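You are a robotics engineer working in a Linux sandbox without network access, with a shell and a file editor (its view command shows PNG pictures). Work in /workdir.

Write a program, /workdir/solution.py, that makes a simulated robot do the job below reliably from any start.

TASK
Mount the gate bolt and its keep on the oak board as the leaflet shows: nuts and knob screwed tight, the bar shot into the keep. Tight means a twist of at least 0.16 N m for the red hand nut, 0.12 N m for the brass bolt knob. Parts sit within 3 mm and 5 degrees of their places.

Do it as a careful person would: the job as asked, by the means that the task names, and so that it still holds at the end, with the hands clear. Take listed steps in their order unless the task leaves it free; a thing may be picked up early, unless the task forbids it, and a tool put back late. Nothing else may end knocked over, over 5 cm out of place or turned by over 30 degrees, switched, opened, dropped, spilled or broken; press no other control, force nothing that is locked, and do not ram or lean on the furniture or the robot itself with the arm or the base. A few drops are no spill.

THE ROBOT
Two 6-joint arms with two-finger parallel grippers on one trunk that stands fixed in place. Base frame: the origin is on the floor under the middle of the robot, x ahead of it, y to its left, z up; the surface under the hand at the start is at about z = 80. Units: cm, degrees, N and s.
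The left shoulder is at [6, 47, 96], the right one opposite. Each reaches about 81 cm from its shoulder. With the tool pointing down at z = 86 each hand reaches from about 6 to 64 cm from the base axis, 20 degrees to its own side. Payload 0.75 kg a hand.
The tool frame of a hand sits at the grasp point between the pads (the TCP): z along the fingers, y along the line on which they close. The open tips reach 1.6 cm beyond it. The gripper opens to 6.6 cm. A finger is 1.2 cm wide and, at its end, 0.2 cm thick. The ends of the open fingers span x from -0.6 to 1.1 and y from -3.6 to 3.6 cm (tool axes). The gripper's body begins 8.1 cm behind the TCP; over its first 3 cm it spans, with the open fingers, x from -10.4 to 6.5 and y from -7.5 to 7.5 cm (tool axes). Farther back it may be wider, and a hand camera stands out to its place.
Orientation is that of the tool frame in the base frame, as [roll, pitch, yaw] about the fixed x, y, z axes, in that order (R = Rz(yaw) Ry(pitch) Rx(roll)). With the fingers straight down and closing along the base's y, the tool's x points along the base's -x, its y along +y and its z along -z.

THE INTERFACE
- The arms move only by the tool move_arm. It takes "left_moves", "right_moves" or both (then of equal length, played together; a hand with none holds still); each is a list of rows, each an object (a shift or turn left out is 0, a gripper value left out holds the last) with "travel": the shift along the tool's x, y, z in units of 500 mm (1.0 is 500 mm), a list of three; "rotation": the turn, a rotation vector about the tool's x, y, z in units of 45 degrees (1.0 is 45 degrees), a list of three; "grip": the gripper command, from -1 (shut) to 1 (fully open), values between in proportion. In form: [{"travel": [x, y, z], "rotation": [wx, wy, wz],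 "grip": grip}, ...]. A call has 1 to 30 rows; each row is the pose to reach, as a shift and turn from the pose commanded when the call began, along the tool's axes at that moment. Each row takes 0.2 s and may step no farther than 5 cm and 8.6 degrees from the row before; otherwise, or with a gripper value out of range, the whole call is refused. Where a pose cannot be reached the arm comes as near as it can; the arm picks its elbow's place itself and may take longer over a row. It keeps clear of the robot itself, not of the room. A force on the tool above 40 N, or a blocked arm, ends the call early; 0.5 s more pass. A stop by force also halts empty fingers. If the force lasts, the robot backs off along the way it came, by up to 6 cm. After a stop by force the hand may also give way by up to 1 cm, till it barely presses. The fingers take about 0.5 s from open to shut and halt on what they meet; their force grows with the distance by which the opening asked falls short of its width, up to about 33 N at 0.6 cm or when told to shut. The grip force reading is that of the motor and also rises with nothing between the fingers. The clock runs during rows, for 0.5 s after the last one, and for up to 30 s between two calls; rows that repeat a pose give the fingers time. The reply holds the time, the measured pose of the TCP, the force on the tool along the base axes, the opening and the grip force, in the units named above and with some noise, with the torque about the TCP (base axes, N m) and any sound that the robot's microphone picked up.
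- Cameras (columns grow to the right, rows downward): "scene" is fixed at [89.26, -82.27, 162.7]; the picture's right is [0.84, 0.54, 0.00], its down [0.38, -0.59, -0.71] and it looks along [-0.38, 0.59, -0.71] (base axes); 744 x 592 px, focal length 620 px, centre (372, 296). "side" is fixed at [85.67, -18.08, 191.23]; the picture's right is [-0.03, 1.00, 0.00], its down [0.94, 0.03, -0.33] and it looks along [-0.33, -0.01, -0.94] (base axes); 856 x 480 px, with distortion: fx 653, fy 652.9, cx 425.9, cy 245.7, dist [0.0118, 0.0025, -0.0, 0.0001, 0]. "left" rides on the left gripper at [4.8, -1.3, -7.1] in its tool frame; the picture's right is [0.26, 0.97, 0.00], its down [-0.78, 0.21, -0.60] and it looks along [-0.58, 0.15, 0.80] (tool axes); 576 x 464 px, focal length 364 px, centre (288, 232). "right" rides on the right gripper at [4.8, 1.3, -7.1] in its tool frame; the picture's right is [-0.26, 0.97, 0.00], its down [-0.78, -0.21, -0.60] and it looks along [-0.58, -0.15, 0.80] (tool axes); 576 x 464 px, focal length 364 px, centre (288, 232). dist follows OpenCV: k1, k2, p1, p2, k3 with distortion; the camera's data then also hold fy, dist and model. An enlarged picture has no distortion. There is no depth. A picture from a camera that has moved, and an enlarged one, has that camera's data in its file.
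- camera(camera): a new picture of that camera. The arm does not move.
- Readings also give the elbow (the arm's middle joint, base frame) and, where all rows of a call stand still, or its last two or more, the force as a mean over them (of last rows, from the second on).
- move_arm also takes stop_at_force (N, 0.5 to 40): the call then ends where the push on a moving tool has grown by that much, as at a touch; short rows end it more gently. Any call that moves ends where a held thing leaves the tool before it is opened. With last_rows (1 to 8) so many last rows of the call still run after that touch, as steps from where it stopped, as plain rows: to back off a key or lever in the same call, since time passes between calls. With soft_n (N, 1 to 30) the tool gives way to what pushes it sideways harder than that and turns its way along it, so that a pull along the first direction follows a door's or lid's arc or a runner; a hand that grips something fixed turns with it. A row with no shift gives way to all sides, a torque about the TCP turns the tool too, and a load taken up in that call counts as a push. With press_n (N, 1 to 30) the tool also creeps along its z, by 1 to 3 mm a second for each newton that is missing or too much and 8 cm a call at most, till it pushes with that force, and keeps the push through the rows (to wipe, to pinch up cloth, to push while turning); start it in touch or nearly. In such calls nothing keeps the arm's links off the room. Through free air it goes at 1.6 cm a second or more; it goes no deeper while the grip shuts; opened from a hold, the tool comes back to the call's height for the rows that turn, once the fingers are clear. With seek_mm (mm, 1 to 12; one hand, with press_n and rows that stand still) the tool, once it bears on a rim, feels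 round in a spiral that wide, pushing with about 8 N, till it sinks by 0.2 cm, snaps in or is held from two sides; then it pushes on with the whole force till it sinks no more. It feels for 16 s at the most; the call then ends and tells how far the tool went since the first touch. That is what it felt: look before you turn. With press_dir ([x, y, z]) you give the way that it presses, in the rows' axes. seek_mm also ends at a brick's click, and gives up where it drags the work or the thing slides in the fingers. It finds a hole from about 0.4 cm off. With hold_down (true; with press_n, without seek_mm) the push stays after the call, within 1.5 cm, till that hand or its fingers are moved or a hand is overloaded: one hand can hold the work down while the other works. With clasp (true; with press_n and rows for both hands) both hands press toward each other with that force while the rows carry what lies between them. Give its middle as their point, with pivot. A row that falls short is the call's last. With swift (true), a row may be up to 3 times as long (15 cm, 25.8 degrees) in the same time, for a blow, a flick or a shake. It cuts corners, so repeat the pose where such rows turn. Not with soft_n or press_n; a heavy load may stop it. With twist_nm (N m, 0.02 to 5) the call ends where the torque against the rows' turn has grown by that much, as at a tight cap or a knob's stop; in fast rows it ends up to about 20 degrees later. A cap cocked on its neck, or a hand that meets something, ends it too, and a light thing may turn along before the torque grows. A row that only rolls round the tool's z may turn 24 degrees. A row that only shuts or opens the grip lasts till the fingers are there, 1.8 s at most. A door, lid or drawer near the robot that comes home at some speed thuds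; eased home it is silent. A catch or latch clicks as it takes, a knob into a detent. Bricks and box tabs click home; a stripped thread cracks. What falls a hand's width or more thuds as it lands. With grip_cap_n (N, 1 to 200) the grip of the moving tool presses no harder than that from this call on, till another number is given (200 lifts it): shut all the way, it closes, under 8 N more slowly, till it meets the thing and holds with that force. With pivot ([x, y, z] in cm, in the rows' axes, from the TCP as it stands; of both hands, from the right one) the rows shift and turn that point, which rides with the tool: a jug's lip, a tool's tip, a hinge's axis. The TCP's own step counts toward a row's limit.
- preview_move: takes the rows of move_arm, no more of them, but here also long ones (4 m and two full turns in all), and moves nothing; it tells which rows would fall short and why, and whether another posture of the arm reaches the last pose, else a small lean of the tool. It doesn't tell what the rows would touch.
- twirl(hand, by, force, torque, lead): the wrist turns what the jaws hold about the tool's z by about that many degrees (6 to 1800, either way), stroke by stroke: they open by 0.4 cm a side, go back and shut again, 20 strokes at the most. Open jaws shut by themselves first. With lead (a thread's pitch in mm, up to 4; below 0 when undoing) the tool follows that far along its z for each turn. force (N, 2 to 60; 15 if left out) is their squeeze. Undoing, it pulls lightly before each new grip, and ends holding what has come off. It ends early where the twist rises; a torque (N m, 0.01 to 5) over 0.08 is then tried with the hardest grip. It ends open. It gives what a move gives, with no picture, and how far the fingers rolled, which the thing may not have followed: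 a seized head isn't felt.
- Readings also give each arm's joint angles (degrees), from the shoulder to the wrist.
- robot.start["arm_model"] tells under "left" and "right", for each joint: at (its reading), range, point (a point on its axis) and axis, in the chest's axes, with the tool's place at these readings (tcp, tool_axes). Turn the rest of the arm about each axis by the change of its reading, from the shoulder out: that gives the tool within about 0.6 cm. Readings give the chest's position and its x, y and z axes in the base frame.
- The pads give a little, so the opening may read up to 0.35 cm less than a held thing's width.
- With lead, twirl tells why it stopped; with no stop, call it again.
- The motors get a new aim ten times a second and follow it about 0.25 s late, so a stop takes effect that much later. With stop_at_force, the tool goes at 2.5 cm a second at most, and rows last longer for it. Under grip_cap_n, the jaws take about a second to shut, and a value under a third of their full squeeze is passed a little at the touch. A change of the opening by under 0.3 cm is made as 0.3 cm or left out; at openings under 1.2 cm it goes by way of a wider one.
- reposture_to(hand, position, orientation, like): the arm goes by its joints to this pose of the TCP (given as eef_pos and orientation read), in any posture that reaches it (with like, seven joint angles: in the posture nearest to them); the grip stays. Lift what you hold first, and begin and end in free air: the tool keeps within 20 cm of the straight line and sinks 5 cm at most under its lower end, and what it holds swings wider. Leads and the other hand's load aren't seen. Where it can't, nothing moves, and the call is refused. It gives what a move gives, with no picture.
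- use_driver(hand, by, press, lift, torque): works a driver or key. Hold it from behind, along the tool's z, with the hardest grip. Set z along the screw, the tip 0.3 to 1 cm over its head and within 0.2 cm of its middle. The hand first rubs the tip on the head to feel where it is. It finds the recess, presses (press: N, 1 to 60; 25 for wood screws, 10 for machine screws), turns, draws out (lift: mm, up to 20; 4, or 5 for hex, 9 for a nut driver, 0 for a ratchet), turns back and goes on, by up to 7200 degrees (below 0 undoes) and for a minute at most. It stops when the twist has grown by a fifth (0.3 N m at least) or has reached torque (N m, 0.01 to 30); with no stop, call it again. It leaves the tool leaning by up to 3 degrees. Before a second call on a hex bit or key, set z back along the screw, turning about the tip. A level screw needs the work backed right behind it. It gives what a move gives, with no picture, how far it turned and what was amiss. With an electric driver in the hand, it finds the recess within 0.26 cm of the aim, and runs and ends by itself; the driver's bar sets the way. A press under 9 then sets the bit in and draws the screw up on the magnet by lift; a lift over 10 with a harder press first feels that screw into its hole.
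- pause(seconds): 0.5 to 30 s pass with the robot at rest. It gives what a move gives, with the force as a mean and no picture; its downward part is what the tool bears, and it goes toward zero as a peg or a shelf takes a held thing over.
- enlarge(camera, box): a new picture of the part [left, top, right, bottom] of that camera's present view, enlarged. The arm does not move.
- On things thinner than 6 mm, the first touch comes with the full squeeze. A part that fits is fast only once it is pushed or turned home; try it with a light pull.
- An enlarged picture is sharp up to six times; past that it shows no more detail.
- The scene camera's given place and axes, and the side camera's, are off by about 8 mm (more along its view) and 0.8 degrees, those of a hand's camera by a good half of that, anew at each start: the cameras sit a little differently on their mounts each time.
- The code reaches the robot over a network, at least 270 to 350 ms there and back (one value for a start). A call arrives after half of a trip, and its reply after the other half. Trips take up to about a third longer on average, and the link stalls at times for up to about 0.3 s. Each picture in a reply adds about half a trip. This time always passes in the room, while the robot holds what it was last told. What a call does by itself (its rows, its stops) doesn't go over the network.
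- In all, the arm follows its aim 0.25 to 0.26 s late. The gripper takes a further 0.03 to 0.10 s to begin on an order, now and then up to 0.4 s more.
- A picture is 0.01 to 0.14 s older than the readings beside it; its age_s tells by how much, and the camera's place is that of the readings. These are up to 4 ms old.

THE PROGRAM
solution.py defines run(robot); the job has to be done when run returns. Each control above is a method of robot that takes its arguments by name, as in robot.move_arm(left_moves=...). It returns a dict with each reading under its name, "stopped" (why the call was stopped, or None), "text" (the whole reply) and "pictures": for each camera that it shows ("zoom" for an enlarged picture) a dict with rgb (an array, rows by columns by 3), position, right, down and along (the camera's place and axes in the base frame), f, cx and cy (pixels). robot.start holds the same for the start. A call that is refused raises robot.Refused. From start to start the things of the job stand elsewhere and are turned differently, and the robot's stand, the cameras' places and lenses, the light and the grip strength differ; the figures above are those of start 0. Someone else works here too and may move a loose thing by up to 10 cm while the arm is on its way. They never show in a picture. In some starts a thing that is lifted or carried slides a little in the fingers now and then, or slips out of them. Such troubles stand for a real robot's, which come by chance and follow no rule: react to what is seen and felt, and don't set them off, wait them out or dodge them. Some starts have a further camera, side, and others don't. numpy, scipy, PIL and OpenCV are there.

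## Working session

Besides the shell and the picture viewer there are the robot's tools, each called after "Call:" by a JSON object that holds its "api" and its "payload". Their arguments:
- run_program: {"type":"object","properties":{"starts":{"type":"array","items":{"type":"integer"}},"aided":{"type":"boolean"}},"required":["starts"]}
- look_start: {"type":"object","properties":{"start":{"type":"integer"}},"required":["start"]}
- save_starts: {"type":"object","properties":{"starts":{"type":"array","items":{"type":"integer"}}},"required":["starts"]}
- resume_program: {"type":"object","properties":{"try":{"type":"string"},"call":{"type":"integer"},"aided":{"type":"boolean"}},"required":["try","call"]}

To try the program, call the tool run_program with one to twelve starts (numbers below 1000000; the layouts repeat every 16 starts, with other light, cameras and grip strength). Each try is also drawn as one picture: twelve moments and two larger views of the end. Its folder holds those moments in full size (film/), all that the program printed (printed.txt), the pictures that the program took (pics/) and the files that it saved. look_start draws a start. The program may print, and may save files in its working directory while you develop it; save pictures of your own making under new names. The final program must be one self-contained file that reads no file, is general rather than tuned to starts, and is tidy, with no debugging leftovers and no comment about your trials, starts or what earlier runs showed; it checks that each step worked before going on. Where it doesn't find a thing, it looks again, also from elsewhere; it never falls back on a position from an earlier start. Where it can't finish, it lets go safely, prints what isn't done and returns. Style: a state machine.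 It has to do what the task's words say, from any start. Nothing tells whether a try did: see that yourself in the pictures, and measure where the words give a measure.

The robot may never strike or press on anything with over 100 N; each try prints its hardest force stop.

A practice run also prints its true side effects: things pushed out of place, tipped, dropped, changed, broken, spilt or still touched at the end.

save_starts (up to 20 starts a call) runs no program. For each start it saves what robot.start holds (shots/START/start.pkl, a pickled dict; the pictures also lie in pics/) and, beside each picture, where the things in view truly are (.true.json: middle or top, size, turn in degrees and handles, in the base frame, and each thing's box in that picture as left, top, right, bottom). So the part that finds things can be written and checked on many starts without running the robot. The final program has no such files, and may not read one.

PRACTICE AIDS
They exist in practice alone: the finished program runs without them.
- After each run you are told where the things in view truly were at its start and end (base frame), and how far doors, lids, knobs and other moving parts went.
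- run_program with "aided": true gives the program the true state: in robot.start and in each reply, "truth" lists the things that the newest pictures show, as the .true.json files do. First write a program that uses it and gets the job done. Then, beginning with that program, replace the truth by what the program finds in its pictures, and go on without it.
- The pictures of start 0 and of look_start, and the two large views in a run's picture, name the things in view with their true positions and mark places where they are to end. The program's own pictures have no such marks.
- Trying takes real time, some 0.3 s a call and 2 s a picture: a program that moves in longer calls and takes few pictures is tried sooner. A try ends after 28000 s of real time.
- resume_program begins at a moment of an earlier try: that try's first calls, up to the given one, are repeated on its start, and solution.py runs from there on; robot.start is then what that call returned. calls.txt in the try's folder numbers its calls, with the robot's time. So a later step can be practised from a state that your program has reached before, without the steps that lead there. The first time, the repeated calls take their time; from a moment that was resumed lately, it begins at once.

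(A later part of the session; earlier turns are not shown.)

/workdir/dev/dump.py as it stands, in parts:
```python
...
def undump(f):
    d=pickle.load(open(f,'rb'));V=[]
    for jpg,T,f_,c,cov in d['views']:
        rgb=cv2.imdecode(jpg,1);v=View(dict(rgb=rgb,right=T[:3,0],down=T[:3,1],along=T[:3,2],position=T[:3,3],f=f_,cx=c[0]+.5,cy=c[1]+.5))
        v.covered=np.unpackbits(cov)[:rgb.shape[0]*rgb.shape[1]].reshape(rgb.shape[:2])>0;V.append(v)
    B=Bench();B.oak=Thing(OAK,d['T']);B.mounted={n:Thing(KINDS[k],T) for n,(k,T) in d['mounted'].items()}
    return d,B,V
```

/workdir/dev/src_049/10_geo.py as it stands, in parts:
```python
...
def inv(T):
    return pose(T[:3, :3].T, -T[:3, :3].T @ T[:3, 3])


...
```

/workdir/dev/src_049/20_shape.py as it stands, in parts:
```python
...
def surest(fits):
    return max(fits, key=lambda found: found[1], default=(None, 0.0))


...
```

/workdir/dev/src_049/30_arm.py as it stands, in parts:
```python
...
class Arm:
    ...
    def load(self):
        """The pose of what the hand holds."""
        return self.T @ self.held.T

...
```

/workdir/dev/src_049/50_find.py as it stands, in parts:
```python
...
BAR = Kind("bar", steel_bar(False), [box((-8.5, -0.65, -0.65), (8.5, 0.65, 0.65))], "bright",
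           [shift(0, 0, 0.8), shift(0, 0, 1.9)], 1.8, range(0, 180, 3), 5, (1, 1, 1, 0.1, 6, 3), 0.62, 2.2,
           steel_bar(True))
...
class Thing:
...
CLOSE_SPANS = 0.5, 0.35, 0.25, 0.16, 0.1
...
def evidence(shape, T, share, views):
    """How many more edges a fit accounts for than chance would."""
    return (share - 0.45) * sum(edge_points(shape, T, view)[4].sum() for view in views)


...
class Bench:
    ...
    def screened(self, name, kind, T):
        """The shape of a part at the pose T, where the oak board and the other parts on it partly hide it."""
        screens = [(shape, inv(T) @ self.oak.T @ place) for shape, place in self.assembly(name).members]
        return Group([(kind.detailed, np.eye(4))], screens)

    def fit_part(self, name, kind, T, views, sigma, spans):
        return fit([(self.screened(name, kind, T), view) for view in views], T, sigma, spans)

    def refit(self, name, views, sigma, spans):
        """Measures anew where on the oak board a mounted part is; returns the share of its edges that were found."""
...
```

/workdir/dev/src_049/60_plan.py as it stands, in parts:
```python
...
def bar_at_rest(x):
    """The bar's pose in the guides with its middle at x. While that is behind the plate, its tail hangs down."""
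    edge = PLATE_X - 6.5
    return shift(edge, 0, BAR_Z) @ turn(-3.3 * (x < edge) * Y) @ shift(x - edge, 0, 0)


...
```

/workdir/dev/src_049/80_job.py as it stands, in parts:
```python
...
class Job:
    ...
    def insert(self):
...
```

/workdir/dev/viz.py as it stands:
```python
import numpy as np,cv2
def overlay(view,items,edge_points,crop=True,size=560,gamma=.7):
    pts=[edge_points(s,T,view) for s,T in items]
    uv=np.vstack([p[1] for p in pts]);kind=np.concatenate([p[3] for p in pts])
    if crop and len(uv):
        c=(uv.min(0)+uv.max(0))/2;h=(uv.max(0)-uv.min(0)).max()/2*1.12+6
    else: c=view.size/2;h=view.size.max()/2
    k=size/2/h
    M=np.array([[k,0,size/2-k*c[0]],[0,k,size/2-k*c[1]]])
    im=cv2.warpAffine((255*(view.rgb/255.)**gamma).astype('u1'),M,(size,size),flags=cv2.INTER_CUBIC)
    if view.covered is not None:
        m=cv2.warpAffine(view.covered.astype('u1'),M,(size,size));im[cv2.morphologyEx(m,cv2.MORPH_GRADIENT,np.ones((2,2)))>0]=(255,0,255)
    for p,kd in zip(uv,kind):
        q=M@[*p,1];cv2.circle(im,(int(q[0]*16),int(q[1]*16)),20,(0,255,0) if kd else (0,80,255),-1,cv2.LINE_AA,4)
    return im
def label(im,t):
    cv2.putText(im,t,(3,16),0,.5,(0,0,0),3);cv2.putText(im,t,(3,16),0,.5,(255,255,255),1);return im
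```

View /tmp/a.png

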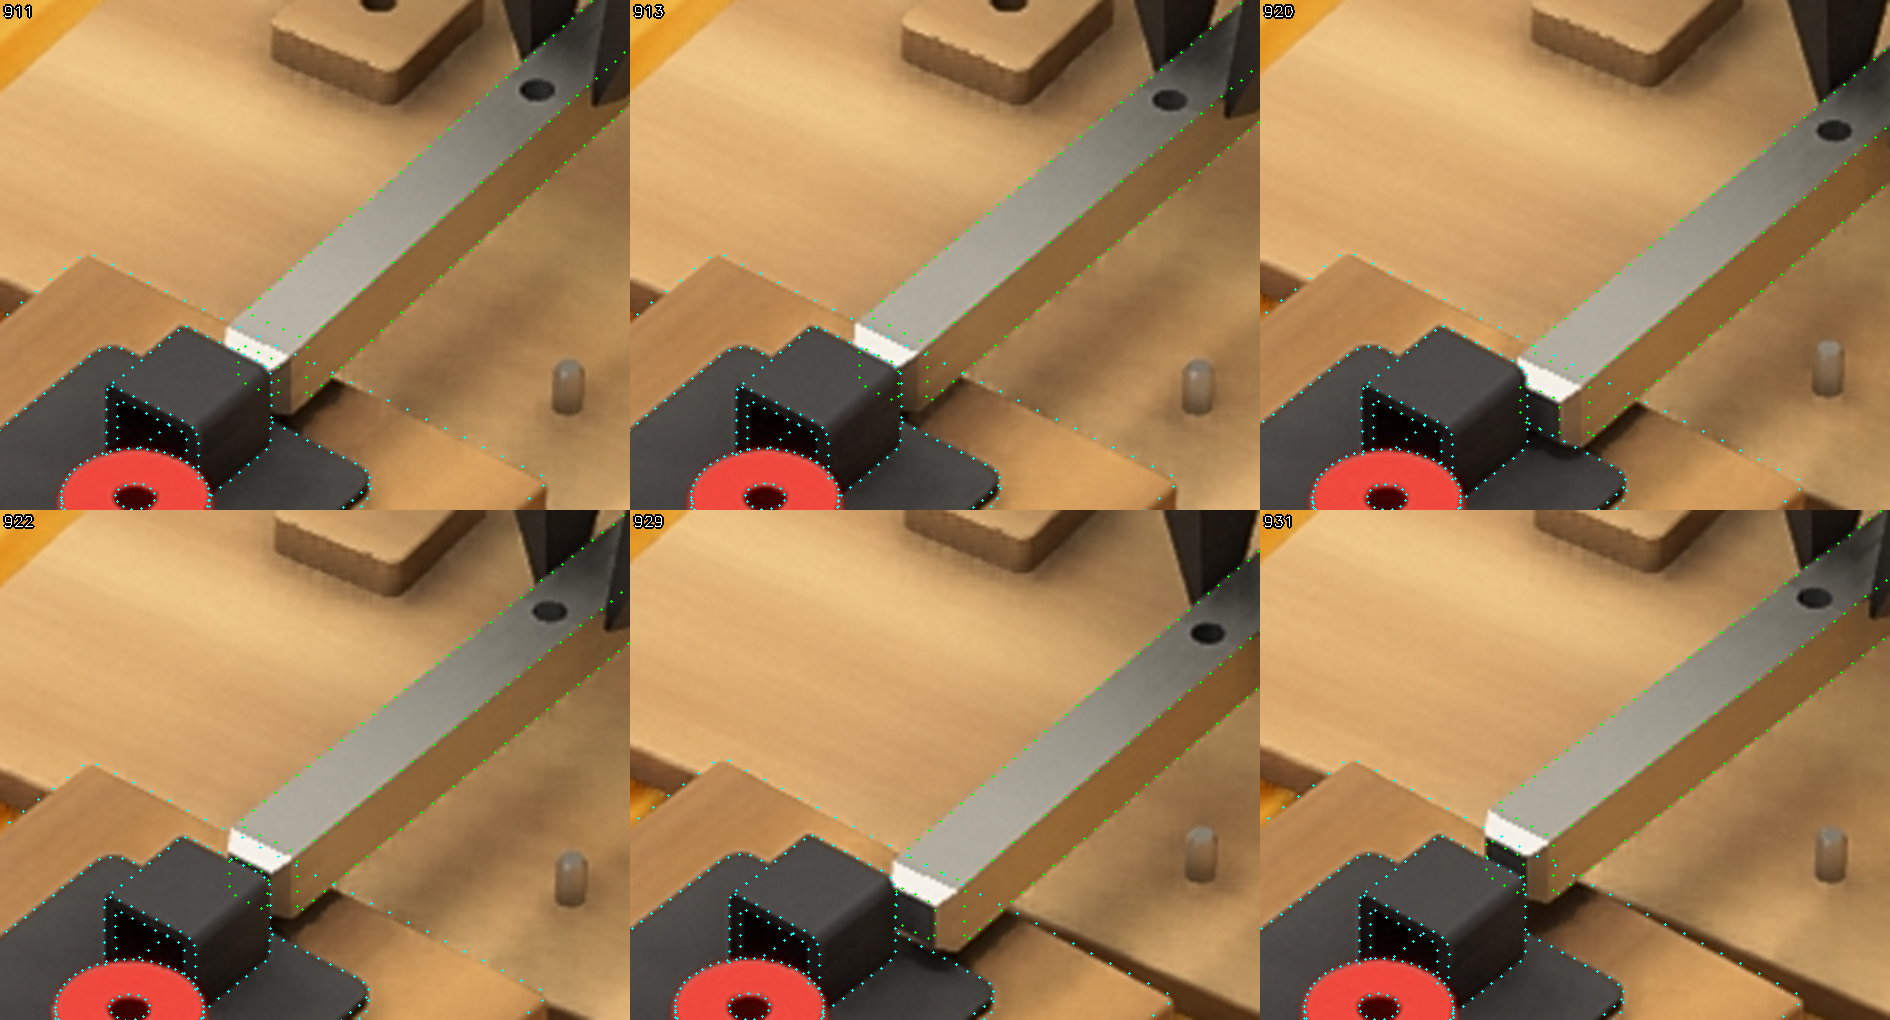

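```bash
cd /workdir; cat dev/src/30_arm.py | sed -n '/^class Arm/,$p'; sed -n '/^def runner/,$p' dev/dev.py; cat dev/t.sh dev/st.sh
```

```text
class Arm:
    """One arm, steered by its joints. Poses are true ones, as far as the calibration knows them."""

    FRICTION = np.array([0.12, 0.8, 0.28, 0.1, 0.1, 0.1])  # degrees by which each joint trails its aim
    GIVE = np.array([0, 0.17, 0.2, 0.5, 0.35, 0])  # degrees by which it gives, for a load of 1 N at 57 cm
    LEARNING = np.array([0.7, 0.5, 0.25, 0.25, 0.15, 0.4])
    WIDEST = 6.6

    def __init__(self, robot, side):
        self.robot, self.side, self.sign = robot, side, 1 if side == "left" else -1
        self.chain = Chain(robot.start, side)
        self.offsets, self.heading, self.sag = np.zeros((3, 6))
        self.take(robot.start)
        self.aim, self.opening = self.read.copy(), self.WIDEST
        self.astray = False  # whether the robot may have set its aim elsewhere than self.aim
        self.held = self.grip = None  # a Thing with its pose in the tool's frame, and the Grip on it
        self.lens = View(robot.start["pictures"][side])
        self.mount = self.given_mount = inv(self.T) @ self.lens.given

    @property
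    def q(self):
        return self.read + self.offsets

    @property
    def T(self):
        return self.chain.forward(self.q)

    @property
    def load(self):
        """The pose of what the hand holds."""
        return self.T @ self.held.T

    def take(self, reply):
        R = Rotation.from_euler("xyz", reply[f"{self.side}_orientation"], degrees=True).as_matrix()
        rough = np.array(reply[f"{self.side}_joint angles"])[self.chain.used]
        self.read = self.chain.polished(pose(R, reply[f"{self.side}_eef_pos"]), rough)
        self.width, self.reply = reply[f"{self.side}_grip_width"], reply
        return reply

    def play(self, rows, **options):
        """One call of rows (shift, turn); true if a torque that was asked for ended it."""
        moves = [dict(travel=list(p / 50), rotation=list(w / 45), grip=self.opening / 3.3 - 1) for p, w in rows]
        try:
            stopped = self.take(self.robot.move_arm(**{f"{self.side}_moves": moves}, **options))["stopped"]
        except self.robot.Refused as refusal:
            raise Setback(f"a move of the {self.side} arm was refused: {refusal}")
        self.astray |= bool(stopped) or "out of reach" in self.reply["text"]
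        if stopped:
            self.aim, self.heading = self.read.copy(), np.zeros(6)
            if "torque" not in stopped or "twist_nm" not in options:
                raise Setback(f"the {self.side} arm {stopped}")
        return bool(stopped)

    def realign(self):
        """Sets the robot's aim to self.aim outright, if it may have strayed; rows only ever shift it."""
        if not self.astray:
            return
        T, like = self.chain.forward(self.aim), self.reply[f"{self.side}_joint angles"]
        orientation = Rotation.from_matrix(T[:3, :3]).as_euler("xyz", degrees=True)
        with contextlib.suppress(self.robot.Refused):
            self.take(self.robot.reposture_to(hand=self.side, position=list(T[:3, 3]), orientation=list(orientation),
                                              like=list(like)))
            self.astray, self.sag = False, self.sag * (self.GIVE > 0)

    def spaced(self, aims):
        """These aims, with more between those that are too far apart for one row."""
        steps = [self.aim]
        for aim in aims:
            d = difference(self.chain.forward(aim), self.chain.forward(steps[-1]))
            count = 1 + int(max(np.linalg.norm(d[:3]) / 4.5, np.linalg.norm(d[3:]) / 8.3))
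            steps += list(np.linspace(steps[-1], aim, count + 1)[1:])
        return steps[1:]

    def send(self, aims, **options):
        aims = self.spaced(aims)
        while len(aims):
            start, rows, w = inv(self.chain.forward(self.aim)), [], np.zeros(3)
            for aim in aims[:30]:
                D = start @ self.chain.forward(aim)
                short = rotvec(D[:3, :3])
                w = min(short, short - 360 * unit(short), key=lambda v: np.linalg.norm(v - w))
                rows.append((D[:3, 3], w))
            if self.play(rows, **options):
                return True
            self.aim, aims = aims[len(rows) - 1], aims[len(rows):]
            if "out of reach" in self.reply["text"] and np.abs(self.aim - self.read).max() > 6:
                self.aim = self.read.copy()
                raise Setback(f"the {self.side} arm fell short of its aim")
        return False

    def follow(self, path, learn=True, press=0.0, **options):
        """Takes the joints along a path, each aimed ahead by what its friction and its load hold it back.
        Where the hand is to touch nothing, what it then misses is learnt as sag. Where it bears on something,
        it can press straight down by so many newtons; a deeper aim alone would also push it outward."""
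        last, lead, aims = self.q, self.aim - self.read, []
        moved = self.GIVE * press > 0
        droop = ((self.held.kind.weight if self.held else 0) - press) * self.chain.slopes(path[-1])[2] * self.GIVE
        for i, q in enumerate(path):
            moving = np.abs(q - last) > 0.02
            self.heading, last = np.where(moving, np.sign(q - last), self.heading), np.where(moving, q, last)
            moved |= moving
            gain = 0.65 if i < len(path) - 1 else 1.0
            lead = lead + gain * moved * (self.heading * self.FRICTION + self.sag + droop - lead)
            aims.append(last - self.offsets + lead)
        stopped = self.send(aims, **options)
        if learn and not stopped:
            self.sag = self.sag + self.LEARNING * np.clip(path[-1] - self.q, -0.8, 0.8) * moved
        return stopped

    def roll(self, degrees, rests=1):
        """Turns the last joint alone, after the jaws have reached their opening."""
        turns = np.r_[np.linspace(0, degrees, int(abs(degrees) / 22) + 2), [degrees] * rests]
        self.play([(np.zeros(3), w * Z) for w in turns])
        self.aim[5] += degrees
        self.heading[5], self.astray = np.sign(degrees), True

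    def joints_for(self, T):
        q = self.chain.solve(T, 0.5)
        if q is None:
            raise Setback(f"the {self.side} arm cannot reach that far")
        return self.chain.polished(T, q)

    def within_reach(self, T, limit=2.0):
        """The pose T, drawn towards the shoulder by what the arm lacks in reach, if that is within the limit."""
        inward = unit((self.chain.shoulder - T[:3, 3]) * [1, 1, 0])
        poses = (shift(way * inward) @ T for way in np.linspace(0, limit, 9))
        return next((A for A in poses if self.chain.solve(A, 2.0) is not None), T)

    def paced(self, route, speed):
        """Rows along a finely sampled route of joint angles, easing in and out; speed is in cm a row."""
        poses = [self.chain.forward(q) for q in route]
        steps = np.array([difference(b, a) for a, b in zip(poses, poses[1:])])
        effort = np.maximum(np.linalg.norm(steps[:, :3], axis=1) / speed,
                            np.linalg.norm(steps[:, 3:], axis=1) / min(6.5, 4 * speed))
        way = np.r_[0, np.cumsum(effort + 1e-6)]
        count = int(np.ceil(way[-1])) + 2
        pace = np.minimum(1, np.minimum(np.arange(1, count + 1) / 2, np.arange(count, 0, -1) / 2.5))
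        marks = np.cumsum(pace) / pace.sum() * way[-1]
        return list(np.stack([np.interp(marks, way, joint) for joint in np.transpose(route)], 1))

    def slide_to(self, T, speed=1.5, learn=True):
        """Moves the tool along a straight line."""
        start = self.T
        path = self.paced([self.q] + [self.joints_for(between(start, T, t / 8)) for t in range(1, 9)], speed)
        self.follow(path + path[-1:], learn)

    def miss(self, T, point=(0, 0, 0)):
        """How far a point of the tool, and the tool's turn, are from what the pose T asks."""
        return difference(T @ shift(point), self.T @ shift(point))

    def trim(self, T, point=(0, 0, 0), free=Z, slack=0.25):
        """A small step towards T. The point is held to its place across the direction free; the wrist,
        which has the least friction, does what is too fine for the large joints."""
        J = self.chain.slopes(self.q)
        J[:3] += np.radians(np.cross(J[3:].T, self.T[:3, :3] @ point)).T
        W = np.zeros((6, 6))
        W[:3, :3] = (np.eye(3) - np.outer(free, free)) / 0.02 + np.outer(free, free) / slack
        W[3:, 3:] = np.diag([1 / 0.7, 1 / 0.7, 1 / 0.25])
        effort = np.diag(np.array([0.2, 0.3, 0.3, 0.5, 0.5, 1.0]) ** -2)
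        wanted, use = W @ self.miss(T, point), np.ones(6, bool)
        for _ in range(2):
            A = W @ J * use
            step = np.linalg.solve(A.T @ A + effort, A.T @ wanted)
            use &= (np.abs(step) > [0.1, 0.25, 0.2, 0.04, 0.04, 0.08]) | (step * self.heading > 0.02)
        self.follow([self.q + step * t for t in (0.5, 0.85, 1, 1)])

    def settle(self, T, point=(0, 0, 0), free=Z, within=0.05, slack=0.25):
        """Trims until the point is that near its place; returns what is left."""
        for attempt in range(5):
            miss = self.miss(T, point)
            along = miss[:3] @ free
            across = np.linalg.norm(miss[:3] - along * free)
            near = across < within + 0.012 * attempt and abs(along) < slack
            if attempt == 4 or near and np.abs(miss[3:]).max() < 1.2:
                return across
            self.trim(T, point, free, slack)

    def jaws(self, opening, force=200):
        self.opening = float(np.clip(opening, 0, self.WIDEST))
        self.play([(np.zeros(3), np.zeros(3))], grip_cap_n=force)

    @property
    def twist(self):
        """The torque with which the hand turns what it holds about the fingers' axis."""
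        return -self.T[:3, 2] @ self.reply[f"{self.side}_moment"]

    def look(self, points=None, margin=0.6):
        """A picture from the hand's camera, enlarged round the given points if there are any."""
        if points is None:
            picture = self.robot.camera(camera=self.side)["pictures"][self.side]
        else:
            lens = self.lens
            lens.T = self.T @ self.mount
            uv = np.clip(lens.project(points), 0, lens.size)
            pad = margin * lens.f / max(np.median(lens.depth(points)), 3.0)
            half = lens.size / 2 * np.clip(((np.ptp(uv, axis=0) + 2 * pad) / lens.size).max(), 0.2, 1.0)
            middle = np.clip((uv.min(0) + uv.max(0)) / 2, half, lens.size - half)
            box = [int(round(v)) for v in np.r_[middle - half, middle + half]]
            picture = self.robot.enlarge(camera=self.side, box=box)["pictures"]["zoom"]
        view = View(picture)
        self.read = self.chain.polished(view.given @ inv(self.given_mount), self.read)
        view.T, view.arm, view.read, view.width = self.T @ self.mount, self, self.read, self.width
        self.mask_fingers(view)
        return view

    def bulk(self, q, opening):
        """The hand and the arm at these joint angles, as balls."""
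        T, _, joints = self.chain.links(q)
        links = [[*(joints[a] + t * (joints[b] - joints[a])), 4] for a, b in ((4, 2), (2, 1))
                 for t in (0, 0.25, 0.5, 0.75)]
        return np.vstack([placed(T, hand_balls(round(opening, 1), self.sign)), links])

    def mask_fingers(self, view, own=True):
        """Marks what the fingers hide in a picture, from the hand's own camera or from another."""
        T, width = (view.T @ inv(self.mount), view.width) if own else (self.T, self.width)
        view.covered[:] = False
        for side in (-1, 1):
            tip, knuckle, root = (finger_corners(side, width, length) for length in (0, 4.0, 7.5))
            view.cover(apply(T, np.vstack([tip, knuckle, root])), 0.006 * view.f)
            view.cover(apply(T, np.vstack([knuckle, root, knuckle + [0, 5 * side, 0], root + [0, 3 * side, 0]])))
def runner(resume=None,until=None,prepare=None,limit=3000):
    def run(robot):
        G.f=open('trace.txt','w');G.fits=None;os.makedirs('snap',exist_ok=True);os.makedirs('ov',exist_ok=True);R=Rob(robot)
        if resume:G.n=resume[1];job=unsnap(f'/workdir/runs/{resume[0]}/snap/{resume[1]}.pkl.gz',R)
        else:job=Job(R)
        G.job=job;job.bench.__dict__.setdefault('refuted',[]);job.__dict__.setdefault('doubted',None)
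        for a in job.hands.arms:
            if resume:a.astray=True
        if prepare:prepare(job,R)
        P=print
        def pr(*a):
            log('PRINT',*a)
            if not str(a[0]).endswith(': done'):P(f'[{G.n}]',*a)
        sol.print=pr
        try:
            while job.state is not State.DONE and G.clock<limit:
                if until and until(job):break
                log('=====',job.state.name,job.step.name,f'cpu {time.process_time():.0f}')
                if G.n and job.state not in(State.SCREW,):snap(job)
                job.advance()
        except Exception:log(traceback.format_exc());P(traceback.format_exc()[-700:])
        import resource
        P(f'end {G.clock:.0f}s todo {len(job.todo)} cpu {time.process_time():.0f} rss {resource.getrusage(0).ru_maxrss//1024}')
    return run
#!/bin/bash
/workdir/dev/tr.sh $1 $2 $3 | grep -v "${4:-NOTHING}" | cut -c1-220 | sed -E 's/ z\[-?0\. -?0\. 1\. ?\]//g; s/share //g'
#!/bin/bash
grep "=====\|PRINT" /workdir/runs/$1/trace.txt | grep -v "= SCREW\|= PLAN\|: done" | sed 's/===== //g; s/ cpu [0-9]*//g;s/PRINT/!!/;s/; the commanded.*//' | tr '\n' ';'; echo
```

```bash
cd /workdir; sed -n '1,400p' dev/src/60_plan.py | sed -n '/^def strain/,$p'
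```

```text
def strain(arm, T, opening, room, back=HOVER):
    """What it costs to work with the tool at a pose, coming from behind it and going off upwards."""
    cost = stretch(arm, T)
    joints = [arm.chain.solve(A, margin) if np.isfinite(cost) else None
              for A, margin in ((T, 7), (T @ shift(0, 0, -back), 3), (shift(0, 0, back / 2) @ T, 3))]
    if any(q is None for q in joints) or np.ptp(joints, axis=0).max() > 45:
        return np.inf
    balls = [arm.bulk(q, opening) for q in joints[:2]]
    share = min(leeway(room.gaps(b), b, T) for b in balls)
    return cost + crowding(share) + (joints[0][5] / 170) ** 4 + 3 * (1 - ramp(joints[0][4], 20, 45))


def cheapest(bounds, exact, limit=150):
    """The least of exact(i), a cost with what goes with it; bounds[i] is known not to exceed that cost."""
    best = np.inf, None
    for i in np.argsort(bounds)[:limit]:
        if bounds[i] >= best[0] - 0.05:
            break
        best = min(best, exact(i), key=lambda found: found[0])
    return best


def from_over(T):
    """Whether a tool pose suits a thing that lies on the table."""
    return T[2, 2] < -0.62 and abs(T[2, 1]) < 0.36


@dataclass(eq=False)
class Pick:
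    arm: Arm
    thing: Thing
    spin: np.ndarray
    grip: Grip
    cost: float = 0.0
    spot: np.ndarray = None  # where the part is to be set down again, if it can't go on in this grip

    @property
    def T(self):
        return self.spin @ self.grip.T


class Planner:
    """Chooses how the part for one step gets into a hand that can mount it."""

    RELAY, HANDOVER = 4.0, 8.0

    def __init__(self, bench, arms, step):
        self.bench, self.arms, self.step, self.kind = bench, arms, step, step.kind
        self.room = Room(bench.boxes(step.name))
        self.onward = functools.cache(self.onward)

    def mounting(self, arm, G, opening):
        """The cost of mounting a part that is held with the tool at G in its frame, and the part's spin."""
        costs = [np.mean([strain(arm, self.bench.oak.T @ T @ spin @ G, opening, self.room, 4.0) for T in self.step.way])
                 for spin in spins(self.kind)[:1 if self.kind is BAR else None]]
        lean = angle(G[:3, 2], -Z) / (20 if self.kind is BAR else 13)
        return 1.5 * min(costs) + lean ** 2, spins(self.kind)[np.argmin(costs)]

    def farthest(self, arm, G, opening, x):
        """How far on the oak board a hand at G in the bar's frame can take the bar's middle from x."""
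        for x in np.arange(x, BAR_X + 0.2, 0.1):
            T = self.bench.oak.T @ shift(x + 0.1, 0, BAR_Z) @ G
            q, balls = arm.chain.solve(T), placed(T, hand_balls(opening, arm.sign, FINE))
            if q is None or self.room.gaps(balls[balls[:, 2] > T[2, 3] - 0.8]).min() < 0.2:
                break
        return min(x, BAR_X)

    def pushing(self, options, x):
        """The best of these grips, and the arm for it, to move the bar on from x."""
        def cost(arm, grip):
            end = self.farthest(arm, grip.T, grip.width, x)
            way = [self.bench.oak.T @ shift(at, 0, BAR_Z) @ grip.T for at in (x, max(x, end - 0.6))]
            useless = np.inf if end < min(x + 1, BAR_X) else 0
            return useless + grip.cost + BAR_X - end + sum(strain(arm, T, grip.opening, self.room, 4.0) for T in way)

        picks = [Pick(arm, None, np.eye(4), grip, cost(arm, grip)) for arm in self.arms for grip in options]
        return min((pick for pick in picks if np.isfinite(pick.cost)), key=lambda pick: pick.cost, default=None)

    def arc(self, arm, grip):
        """The longest run of spins, in degrees from first to last, through which a hand can screw the part."""
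        def roll(spin):
            T = self.bench.oak.T @ self.step.place @ turn(spin * Z) @ grip.T
            q = arm.chain.solve(T, 7)
            balls = None if q is None else arm.bulk(q, grip.opening)
            return q[5] if q is not None and leeway(self.room.gaps(balls), balls, T) > 0.35 else np.nan

        rolls = [roll(-5 * i) for i in range(72)]
        goes_on = np.diff(rolls + rolls) > 0
        runs = [list(run) for free, run in itertools.groupby(range(len(goes_on)), goes_on.__getitem__) if free]
        run = max(runs, key=len, default=[0])
        return -5 * run[0], -5 * (run[-1] + 1)

    def screwing(self):
        """What it costs if a hand can hardly reach the part's thread, or has little room to turn there."""
        grip = SCREWING.get(self.kind)
        return min(8 * ramp(self.mounting(arm, grip.T, grip.opening)[0], 4, 9)
                   + 8 * ramp(np.subtract(*self.arc(arm, grip)), 200, 30) for arm in self.arms) if grip else 0.0

    def hauling(self, goal):
        """The best hold on the mounted plate for drawing the oak board to a pose, or None."""
        picks = [Pick(arm, None, np.eye(4), grip, grip.cost + stretch(arm, goal @ self.step.place @ grip.T), goal)
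                 for arm in self.arms for grip in REAR_GRIPS]
        return self.best_of(picks, self.bench.oak.T @ self.step.place, self.room)[1]

    def meeting(self, giver, G, opening):
        """The cost of handing a part over, with the part's pose for that and the taker's spin and grip."""
        taker, = (arm for arm in self.arms if arm is not giver)
        giving, takes = placed(G, hand_balls(opening, giver.sign, FINE)), []
        for spin, grip in itertools.product(spins(self.kind), GRIPS[self.kind]):
            if grip.use == MOUNT:
                balls = placed(spin @ grip.T, hand_balls(grip.opening, taker.sign, FINE))
                cost = crowding(leeway(apart(balls, giving) - 0.5, balls, spin @ grip.T))
                if self.kind is BAR and apply(G, PAD)[0] * apply(spin @ grip.T, PAD)[0] > 0:
                    cost += 25  # on the same half of the bar the fingers would be in each other's way
                if np.isfinite(cost):
                    takes.append(Pick(taker, None, spin, grip, cost + grip.cost + self.onward(taker, grip)))
        if not takes:
            return np.inf, None
        x = max(self.bench.front + 8, 34)
        hands = np.array([shift(x, y, TABLE + 11) @ turn(bearing * Z) @ turn(-giver.sign * lean * X)
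                          @ pointing_down((0, 0, 0), roll) for y in (-4, 4) for bearing in (-25, 0, 25)
                          for lean in (25, 35, 45, 55, 65, 75) for roll in range(0, 360, 15)])
        parts = hands @ inv(G)
        taking = parts[:, None] @ np.array([take.T for take in takes])
        extra = 3 * (1 + hands[:, None, 2, 2]) ** 2 + 3 * (1 + taking[..., 2, 2]) ** 2 + [t.cost for t in takes]

        def exact(index):
            i, j = np.unravel_index(index, extra.shape)
            cost = strain(giver, hands[i], opening, self.room)
            cost += strain(taker, taking[i, j], takes[j].grip.opening, self.room) if np.isfinite(cost) else 0
            return cost + extra[i, j], (parts[i], takes[j])

        return cheapest((extra + stretch(giver, hands)[:, None] + stretch(taker, taking)).ravel(), exact)

    def onward(self, arm, grip):
        """The cost of all that follows once that arm has the part in that grip."""
        if grip.use == MOUNT:
            return self.mounting(arm, grip.T, grip.opening)[0]
        return self.HANDOVER + self.meeting(arm, grip.T, grip.opening)[0] if grip.use == GIVE else np.inf

    def picks(self, thing):
        """All ways of taking a part as it lies, wherever that may be."""
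        lying = self.kind in ROUND and abs(thing.T[2, 2]) < 0.97
        turns = [(turn(a * Z), abs(a) / 10) for a in (0, -18, 18)] if lying else [(T, 0) for T in spins(self.kind)]
        return [Pick(arm, thing, spin, grip, grip.cost + cost) for spin, cost in turns for grip in GRIPS[self.kind]
                if from_over(thing.T @ spin @ grip.T) for arm in self.arms]

    def best_of(self, picks, T, room):
        """The cheapest of these picks on a part at the pose T."""
        def exact(i):
            return picks[i].cost + strain(picks[i].arm, T @ picks[i].T, picks[i].grip.opening, room), picks[i]

        return cheapest([pick.cost + stretch(pick.arm, T @ pick.T) for pick in picks], exact, 40)

    def spots(self, thing):
        """Poses in which a part can be set down much as it lies, each with a cost for uneven ground."""
        T, bench = thing.T, self.bench
        up = max((sign * axis for axis in T[:3, :3].T for sign in (-1, 1)), key=lambda axis: axis[2])
        R = T[:3, :3] if self.kind in ROUND else swing(up, Z) @ T[:3, :3]
        P = corners(self.kind.boxes, pose(R))
        rest = pose(R, -np.r_[(P.min(0) + P.max(0))[:2] / 2, P[:, 2].min()])
        ground, poses, costs = bench.ground(thing), [], []
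        firm = np.minimum(ground, 0.9)  # the stands on the parts board are too small to bear anything steadily
        for yaw in range(0, 360, 20):
            outline = footprint(self.kind.boxes, turn(yaw * Z) @ rest, 2) > 0.1
            wider = cv2.dilate(outline.astype("u1"), np.ones((3, 3)))
            high, low = cv2.dilate(ground, wider), cv2.erode(firm, wider)
            if self.kind in (PLATE, BAR):
                xy = (np.indices(outline.shape).T - len(outline) // 2) @ (rot(yaw * Z) @ R)[:2, :2]
                quarters = [outline & (a * xy[..., 0] > 1.5) & (b * xy[..., 1] > (1.5 if self.kind is PLATE else -9))
                            for a in (-1, 1) for b in (-1, 1)]
                low = np.min([cv2.dilate(firm, quarter.astype("u1")) for quarter in quarters], 0)
            free = (high < 4) & (high - low < (1.0 if self.kind in (PLATE, BAR) else 0.1))
            free[1::2] = free[:, 1::2] = False
            places = np.tile(turn(yaw * Z) @ rest, (free.sum(), 1, 1))
            places[:, :3, 3] += bench.grid[free] + high[free, None] * Z
            poses.append(places)
            costs.append(4 * (high - low)[free] + 2 * ramp(bench.front - bench.grid[free, 0], -10, -3))
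        return np.concatenate(poses), np.concatenate(costs), Thing(self.kind, rest)

    def relay(self, thing, firsts, room, onward=True):
        """The cheapest of these picks together with a spot for the part, from which it can go on if that is asked."""
        poses, costs, resting = self.spots(thing)
        costs = costs + 0.02 * np.linalg.norm(poses[:, :3, 3] - thing.T[:3, 3], axis=1)
        legs = [firsts, self.with_onward(self.picks(resting))] if onward else [firsts]
        bounds = costs + sum(np.min([p.cost + stretch(p.arm, poses @ p.T) for p in picks] or np.inf, 0)
                             for picks in legs)

        def exact(i):
            found = [self.best_of(picks, poses[i], room) for picks in legs]
            return costs[i] + sum(cost for cost, _ in found), found[0][1] and replace(found[0][1], spot=poses[i])

        return cheapest(bounds, exact)

    def with_onward(self, picks):
        picks = [replace(pick, cost=pick.cost + self.onward(pick.arm, pick.grip)) for pick in picks]
        return [pick for pick in picks if np.isfinite(pick.cost)]

    def fetch(self, things):
        """The best pick among these parts, or None."""
        best, options = (np.inf, None), []
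        for thing in things:
            room = Room(self.bench.boxes(thing))
            picks = [replace(p, cost=p.cost + strain(p.arm, thing.T @ p.T, p.grip.opening, room))
                     for p in self.picks(thing)]
            picks = sorted((pick for pick in picks if np.isfinite(pick.cost)), key=lambda pick: pick.cost)
            best = min([best] + [(pick.cost, pick) for pick in self.with_onward(picks)], key=lambda f: f[0])
            options += [(thing, picks[:30], room)] if picks else []
        for thing, picks, room in options:
            if picks[0].cost + self.RELAY < best[0]:
                cost, pick = self.relay(thing, picks, room)
                best = min(best, (cost + self.RELAY, pick), key=lambda f: f[0])
        return best[1] and replace(best[1], cost=best[0])
```

```bash
cd /workdir; cat /tmp/scan2.py; cat dev/dump.py | head -40; ls shots | head -30 | tr '\n' ' '; ls -d runs/04[5-9]* | tr '\n' ' '
```

```text
import sys,time;sys.path.insert(0,'/workdir/dev')
from dump import *
fs=[f'/workdir/runs/047_start96/dump/{c}.pkl' for c in(808,921,970,1019,1023,1072,1121,1170,1219)]
for f in sorted(glob.glob('/workdir/runs/04[2367]_start*/dump/*.pkl')):
    if '047_start96' not in f and pickle.load(open(f,'rb'))['state']=='SHOOT':fs.append(f)
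n=0
for i,f in enumerate(fs):
    d,B,V=undump(f)
    if 'bar' not in B.mounted:continue
    bar=B.mounted['bar'];x0=bar.T[0,3]
    s=B.refit('bar',V,(.3,.3,.5,3,3,2) if d['state']=='REVIEW' else (.5,.1,.1,.1,2,1),CLOSE_SPANS if d['state']=='REVIEW' else (0.8,)+CLOSE_SPANS);n+=1
    if i<9 or s<.62 or abs(bar.T[0,3]-x0)>.8:print(f.split('runs/')[1],d['state'],round(x0,2),'->',round(bar.T[0,3],2),round(s,2))
print(n)
import sys,pickle,glob;sys.path.insert(0,'/workdir/dev')
from sol import *
from viz import overlay,label
np.set_printoptions(precision=2,suppress=True,linewidth=200)
KINDS={k.name:k for k in (PLATE,KEEP,NUT,BAR,KNOB)}
def undump(f):
    d=pickle.load(open(f,'rb'));V=[]
    for jpg,T,f_,c,cov in d['views']:
        rgb=cv2.imdecode(jpg,1);v=View(dict(rgb=rgb,right=T[:3,0],down=T[:3,1],along=T[:3,2],position=T[:3,3],f=f_,cx=c[0]+.5,cy=c[1]+.5))
        v.covered=np.unpackbits(cov)[:rgb.shape[0]*rgb.shape[1]].reshape(rgb.shape[:2])>0;V.append(v)
    B=Bench();B.oak=Thing(OAK,d['T']);B.mounted={n:Thing(KINDS[k],T) for n,(k,T) in d['mounted'].items()}
    return d,B,V
0 1 10 11 12 13 14 15 2 3 4 5 6 7 8 9 runs/045_start108 runs/045_start83 runs/046_start108 runs/046_start76 runs/046_start81 runs/046_start84 runs/046_start86 runs/046_start87 runs/047_start102 runs/047_start103 runs/047_start76 runs/047_start85 runs/047_start91 runs/047_start92 runs/047_start95 runs/047_start96 runs/047_start97 runs/047_start99 runs/048_start102 runs/048_start81 runs/048_start85 runs/048_start91 runs/048_start92 runs/048_start99 runs/049_start112 runs/049_start113 runs/049_start114 runs/049_start115 runs/049_start116 runs/049_start117 runs/049_start118 runs/049_start119 runs/049_start120 runs/049_start121 
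```

```bash
cd /workdir; cat > /tmp/neg.py <<'E'
import sys,time,random;sys.path.insert(0,'/workdir/dev')
from dump import *
mode=sys.argv[1];random.seed(1)
fs=sorted(glob.glob('/workdir/runs/04[67]_start*/dump/*.pkl'));random.shuffle(fs)
n=0;t0=time.time()
for f in fs:
    if time.time()-t0>150:break
    d=pickle.load(open(f,'rb'))
    if mode=='pos':
        if d['state']!='SHOOT' or 'bar' not in d['mounted']:continue
    elif 'bar' in d['mounted'] or 'nut 3' not in d['mounted'] or d['state'] not in('TIGHTEN','SCREW','HAUL'):continue
    d,B,V=undump(f)
    if mode=='neg':B.mounted['bar']=Thing(BAR,bar_at_rest(-2))
    bar=B.mounted['bar'];x0=bar.T[0,3]
    s=B.refit('bar',V,(.5,.1,.1,.1,2,1),(0.8,)+CLOSE_SPANS);n+=1
    T=B.oak.T@bar.T;e=evidence(B.screened('bar',BAR,T),T,s,V)
    if mode=='pos' or s>.49:print(f.split('runs/')[1][4:].replace('/dump/',':')[5:-4],'%.1f>%.1f s%.2f N%.0f e%.0f'%(x0,bar.T[0,3],s,e/(s-.45),e),end=' | ')
print(n)
E
python /tmp/neg.py pos > /tmp/pos.txt & python /tmp/neg.py neg > /tmp/neg.txt; wait; cut -c1-4500 /tmp/pos.txt; echo; cut -c1-2500 /tmp/neg.txt
```

```text
97:864 -1.2>-1.4 s0.73 N274 e76 | 97:852 -3.5>-3.6 s0.77 N266 e85 | 96:808 -7.5>-7.8 s0.81 N239 e85 | 76:861 -0.1>-0.6 s0.73 N220 e61 | 108:945 -0.1>-0.6 s0.78 N223 e73 | 76:846 -1.1>-1.3 s0.67 N246 e54 | 87:660 -7.8>-8.0 s0.82 N275 e102 | 103:1026 -1.3>-1.7 s0.75 N246 e73 | 91:750 -3.4>-3.5 s0.83 N262 e99 | 103:1000 -1.4>-1.4 s0.63 N273 e50 | 91:746 -3.4>-3.4 s0.71 N255 e66 | 87:775 -0.0>-0.4 s0.83 N236 e90 | 87:688 -1.4>-1.4 s0.81 N268 e97 | 86:689 -3.5>-3.9 s0.70 N222 e57 | 102:700 -1.3>-1.0 s0.81 N210 e76 | 102:664 -7.4>-7.5 s0.84 N192 e75 | 95:623 -0.7>-0.7 s0.82 N253 e93 | 86:693 -3.9>-3.9 s0.87 N241 e101 | 86:717 -0.1>-0.2 s0.79 N254 e86 | 92:780 -1.1>-1.2 s0.66 N250 e53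 | 92:752 -7.9>-8.0 s0.75 N236 e71 | 92:784 -0.9>-1.3 s0.76 N226 e70 | 99:843 -8.3>-8.6 s0.74 N290 e84 | 102:704 -1.1>-1.1 s0.85 N259 e103 | 102:691 -3.2>-3.3 s0.91 N241 e112 | 86:664 -7.5>-7.2 s0.88 N180 e77 | 86:701 -1.3>-1.1 s0.82 N211 e78 | 99:873 -1.7>-1.9 s0.77 N284 e91 | 86:705 -1.2>-1.2 s0.82 N258 e95 | 76:816 -7.4>-7.6 s0.75 N231 e69 | 95:618 -1.0>-1.0 s0.68 N228 e53 | 108:934 -0.9>-1.3 s0.80 N215 e76 | 97:860 -1.2>-1.4 s0.72 N280 e76 | 97:848 -3.5>-3.5 s0.73 N272 e76 | 97:874 -0.3>-0.4 s0.79 N259 e88 | 91:762 -1.5>-1.6 s0.78 N263 e86 | 102:687 -3.3>-3.2 s0.84 N233 e90 | 108:905 -7.3>-7.6 s0.79 N229 e79 | 95:635 -0.2>-0.2 s0.79 N239 e81 | 95:592 -7.4>-7.8 s0.72 N223 e60 | 102:715 -0.3>-0.4 s0.77 N253 e82 | 108:930 -1.0>-1.2 s0.72 N248 e66 | 99:869 -1.7>-1.8 s0.79 N262 e89 | 96:1023 -7.9>-2.4 s0.63 N163 e30 | 91:724 -8.5>-8.5 s0.79 N276 e94 | 103:971 -7.2>-7.3 s0.69 N233 e55 | 96:921 -7.8>-2.2 s0.69 N159 e37 | 91:773 -0.4>-0.6 s0.82 N253 e94 | 103:1038 -0.1>-0.3 s0.76 N258 e79 | 76:850 -0.9>-1.3 s0.80 N219 e76 | 99:881 -0.2>-0.6 s0.76 N249 e77 | 87:764 -1.2>-1.4 s0.72 N254 e68 | 97:829 -8.0>-8.1 s0.72 N282 e77 | 91:758 -1.5>-1.6 s0.80 N263 e92 | 92:794 -0.1>-0.3 s0.72 N217 e58 | 55

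103:560 -2.0>-4.0 s0.63 N54 e10 | 103:651 -2.0>-4.0 s0.61 N60 e10 | 86:572 -2.0>-4.0 s0.53 N55 e4 | 103:512 -2.0>-3.9 s0.60 N51 e8 | 96:704 -2.0>-4.0 s0.56 N66 e7 | 102:558 -2.0>-3.9 s0.54 N59 e5 | 87:552 -2.0>-4.7 s0.61 N25 e4 | 86:602 -2.0>-4.8 s0.56 N44 e5 | 97:752 -2.0>-3.9 s0.51 N86 e5 | 96:621 -2.0>-4.0 s0.55 N67 e7 | 96:736 -2.0>-4.0 s0.55 N57 e6 | 97:681 -2.0>-3.3 s0.50 N47 e2 | 99:732 -2.0>-2.0 s0.50 N22 e1 | 87:461 -2.0>-4.7 s0.50 N17 e1 | 103:481 -2.0>-3.9 s0.54 N54 e5 | 103:617 -2.0>-4.0 s0.67 N53 e11 | 91:654 -2.0>-4.8 s0.52 N21 e1 | 103:588 -2.0>-4.0 s0.70 N57 e14 | 96:664 -2.0>-4.0 s0.54 N66 e6 | 99:770 -2.0>-4.2 s0.52 N59 e4 | 103:471 -2.0>-3.9 s0.50 N76 e4 | 96:589 -2.0>-4.0 s0.53 N68 e5 | 102:608 -2.0>-4.8 s0.54 N51 e4 | 95:460 -2.0>-4.0 s0.55 N66 e6 | 86:525 -2.0>-4.7 s0.51 N48 e3 | 70
```

```bash
cd /workdir; cat > /tmp/seat.py <<'E'
import sys,time,random;sys.path.insert(0,'/workdir/dev')
from dump import *
fs=sorted(glob.glob('/workdir/runs/04[2367]_start*/dump/*.pkl'))
for f in fs:
    d=pickle.load(open(f,'rb'))
    if d['state']!='SEAT' or 'bar' not in d['mounted']:continue
    d,B,V=undump(f)
    bar=B.mounted['bar'];x0=bar.T[0,3]
    T,s=surest(B.fit_part('bar',BAR,B.oak.T@bar.T,V,(0.3, 0.05, 0.01, 0.01, 0.01, 0.2),r) for r in (CLOSE_SPANS[1:],CLOSE_SPANS[-2:]))
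    e=evidence(B.screened('bar',BAR,T),T,s,V)
    print(f.split('runs/')[1][4:].replace('/dump/',':')[5:-4],'%.1f>%.1f s%.2f e%.0f'%(x0,(inv(B.oak.T)@T)[0,3],s,e),end=' | ')
E
python /tmp/seat.py | cut -c1-3000; grep -n "BAR" dev/src/60_plan.py | sed -n 1,30p | cut -c1-200; sed -n '/^def bar_at_rest/,/^$/p' dev/src/60_plan.py
```

```text
69:1098 -0.4>-0.4 s0.61 e18 | 75:1085 -0.3>-0.3 s0.74 e35 | 76:1069 -0.1>0.0 s0.86 e38 | 76:1085 0.0>-0.2 s0.88 e41 | 76:1184 -0.2>-0.1 s0.46 e1 | 76:1200 -0.0>-0.0 s0.49 e3 | 76:1215 -0.0>-0.0 s0.52 e7 | 76:1230 -0.0>-0.0 s0.54 e9 | 76:1252 -0.0>-0.0 s0.53 e8 | 76:1350 0.0>-0.0 s0.49 e3 | 79:909 -0.2>-0.2 s0.75 e34 | 81:679 -0.3>-0.2 s0.84 e40 | 82:1024 -0.0>0.1 s0.75 e56 | 82:1040 0.1>0.1 s0.85 e54 | 84:995 -0.3>-0.3 s0.75 e40 | 88:1048 0.1>0.1 s0.71 e32 | 89:1135 -0.2>-0.1 s0.83 e39 | 89:1150 -0.1>-0.1 s0.86 e46 | 89:1165 -0.1>-0.1 s0.86 e41 | 108:979 -0.1>0.0 s0.82 e40 | 86:860 -0.2>-0.2 s0.78 e56 | 87:832 -0.1>-0.0 s0.83 e36 | 102:768 -0.4>-0.4 s0.91 e48 | 103:1100 -0.0>0.0 s0.77 e29 | 76:896 -0.1>-0.0 s0.86 e38 | 91:806 -0.5>-0.5 s0.90 e44 | 92:825 0.1>0.2 s0.89 e38 | 95:669 -0.3>-0.3 s0.79 e38 | 97:1077 -0.6>-0.6 s0.87 e45 | 97:1095 -0.6>-0.8 s0.67 e39 | 97:1110 -0.8>-0.8 s0.87 e78 | 97:1233 -0.8>-0.8 s0.92 e56 | 97:1248 -0.8>-1.1 s0.83 e50 | 97:923 -0.3>-0.3 s0.90 e51 | 97:941 -0.3>-0.6 s0.64 e35 | 97:955 -0.6>-0.6 s0.84 e74 | 99:914 -0.4>-0.3 s0.79 e34 | 
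46:    BAR: grips(MOUNT, (-1.2, 0, -0.3), -Z, Y, 1.3, 3.2)
54:BAR_ENDS = grips(CARRY, (-7.6, 0, -0.25), -Z, Y, 1.3, 3.2, leans=(0, 10, 20, 28))
55:BAR_NUDGES = grips(CARRY, (-9.7, 0, -0.3), -Z, Y, 0.0, 0.0, leans=(0, 10, 20, 28))
120:        if self.kind is BAR:
121:            return [shift(x, 0, BAR_Z) for x in (BAR_START, BAR_BALANCED)]
125:BAR_X, BAR_Z, BAR_START, BAR_BALANCED, REAR_GUIDE, PITCH = 0.0, 0.95, -17.25, -9.45, PLATE_X - 6, 0.1
127:BAR_HELD = GATES[0] + 2.1  # from here on the rear guide holds the bar by itself
130:         *NUT_STEPS, Step("bar", BAR, shift(BAR_X, 0, BAR_Z)),
131:         Step("knob", KNOB, shift(BAR_X, 0, BAR_Z - 0.05), 0.72, 0.62, 0.22)]
137:    return shift(edge, 0, BAR_Z) @ turn(-3.3 * (x < edge) * Y) @ shift(x - edge, 0, 0)
233:                 for spin in spins(self.kind)[:1 if self.kind is BAR else None]]
234:        lean = angle(G[:3, 2], -Z) / (20 if self.kind is BAR else 13)
239:        for x in np.arange(x, BAR_X + 0.2, 0.1):
240:            T = self.bench.oak.T @ shift(x + 0.1, 0, BAR_Z) @ G
244:        return min(x, BAR_X)
250:            way = [self.bench.oak.T @ shift(at, 0, BAR_Z) @ grip.T for at in (x, max(x, end - 0.6))]
251:            useless = np.inf if end < min(x + 1, BAR_X) else 0
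252:            return useless + grip.cost + BAR_X - end + sum(strain(arm, T, grip.opening, self.room, 4.0) for T in way)
291:                if self.kind is BAR and apply(G, PAD)[0] * apply(spin @ grip.T, PAD)[0] > 0:
346:            if self.kind in (PLATE, BAR):
351:            free = (high < 4) & (high - low < (1.0 if self.kind in (PLATE, BAR) else 0.1))
def bar_at_rest(x):
    """The bar's pose in the guides with its middle at x. While that is behind the plate, its tail hangs down."""
    edge = PLATE_X - 6.5
    return shift(edge, 0, BAR_Z) @ turn(-3.3 * (x < edge) * Y) @ shift(x - edge, 0, 0)
```

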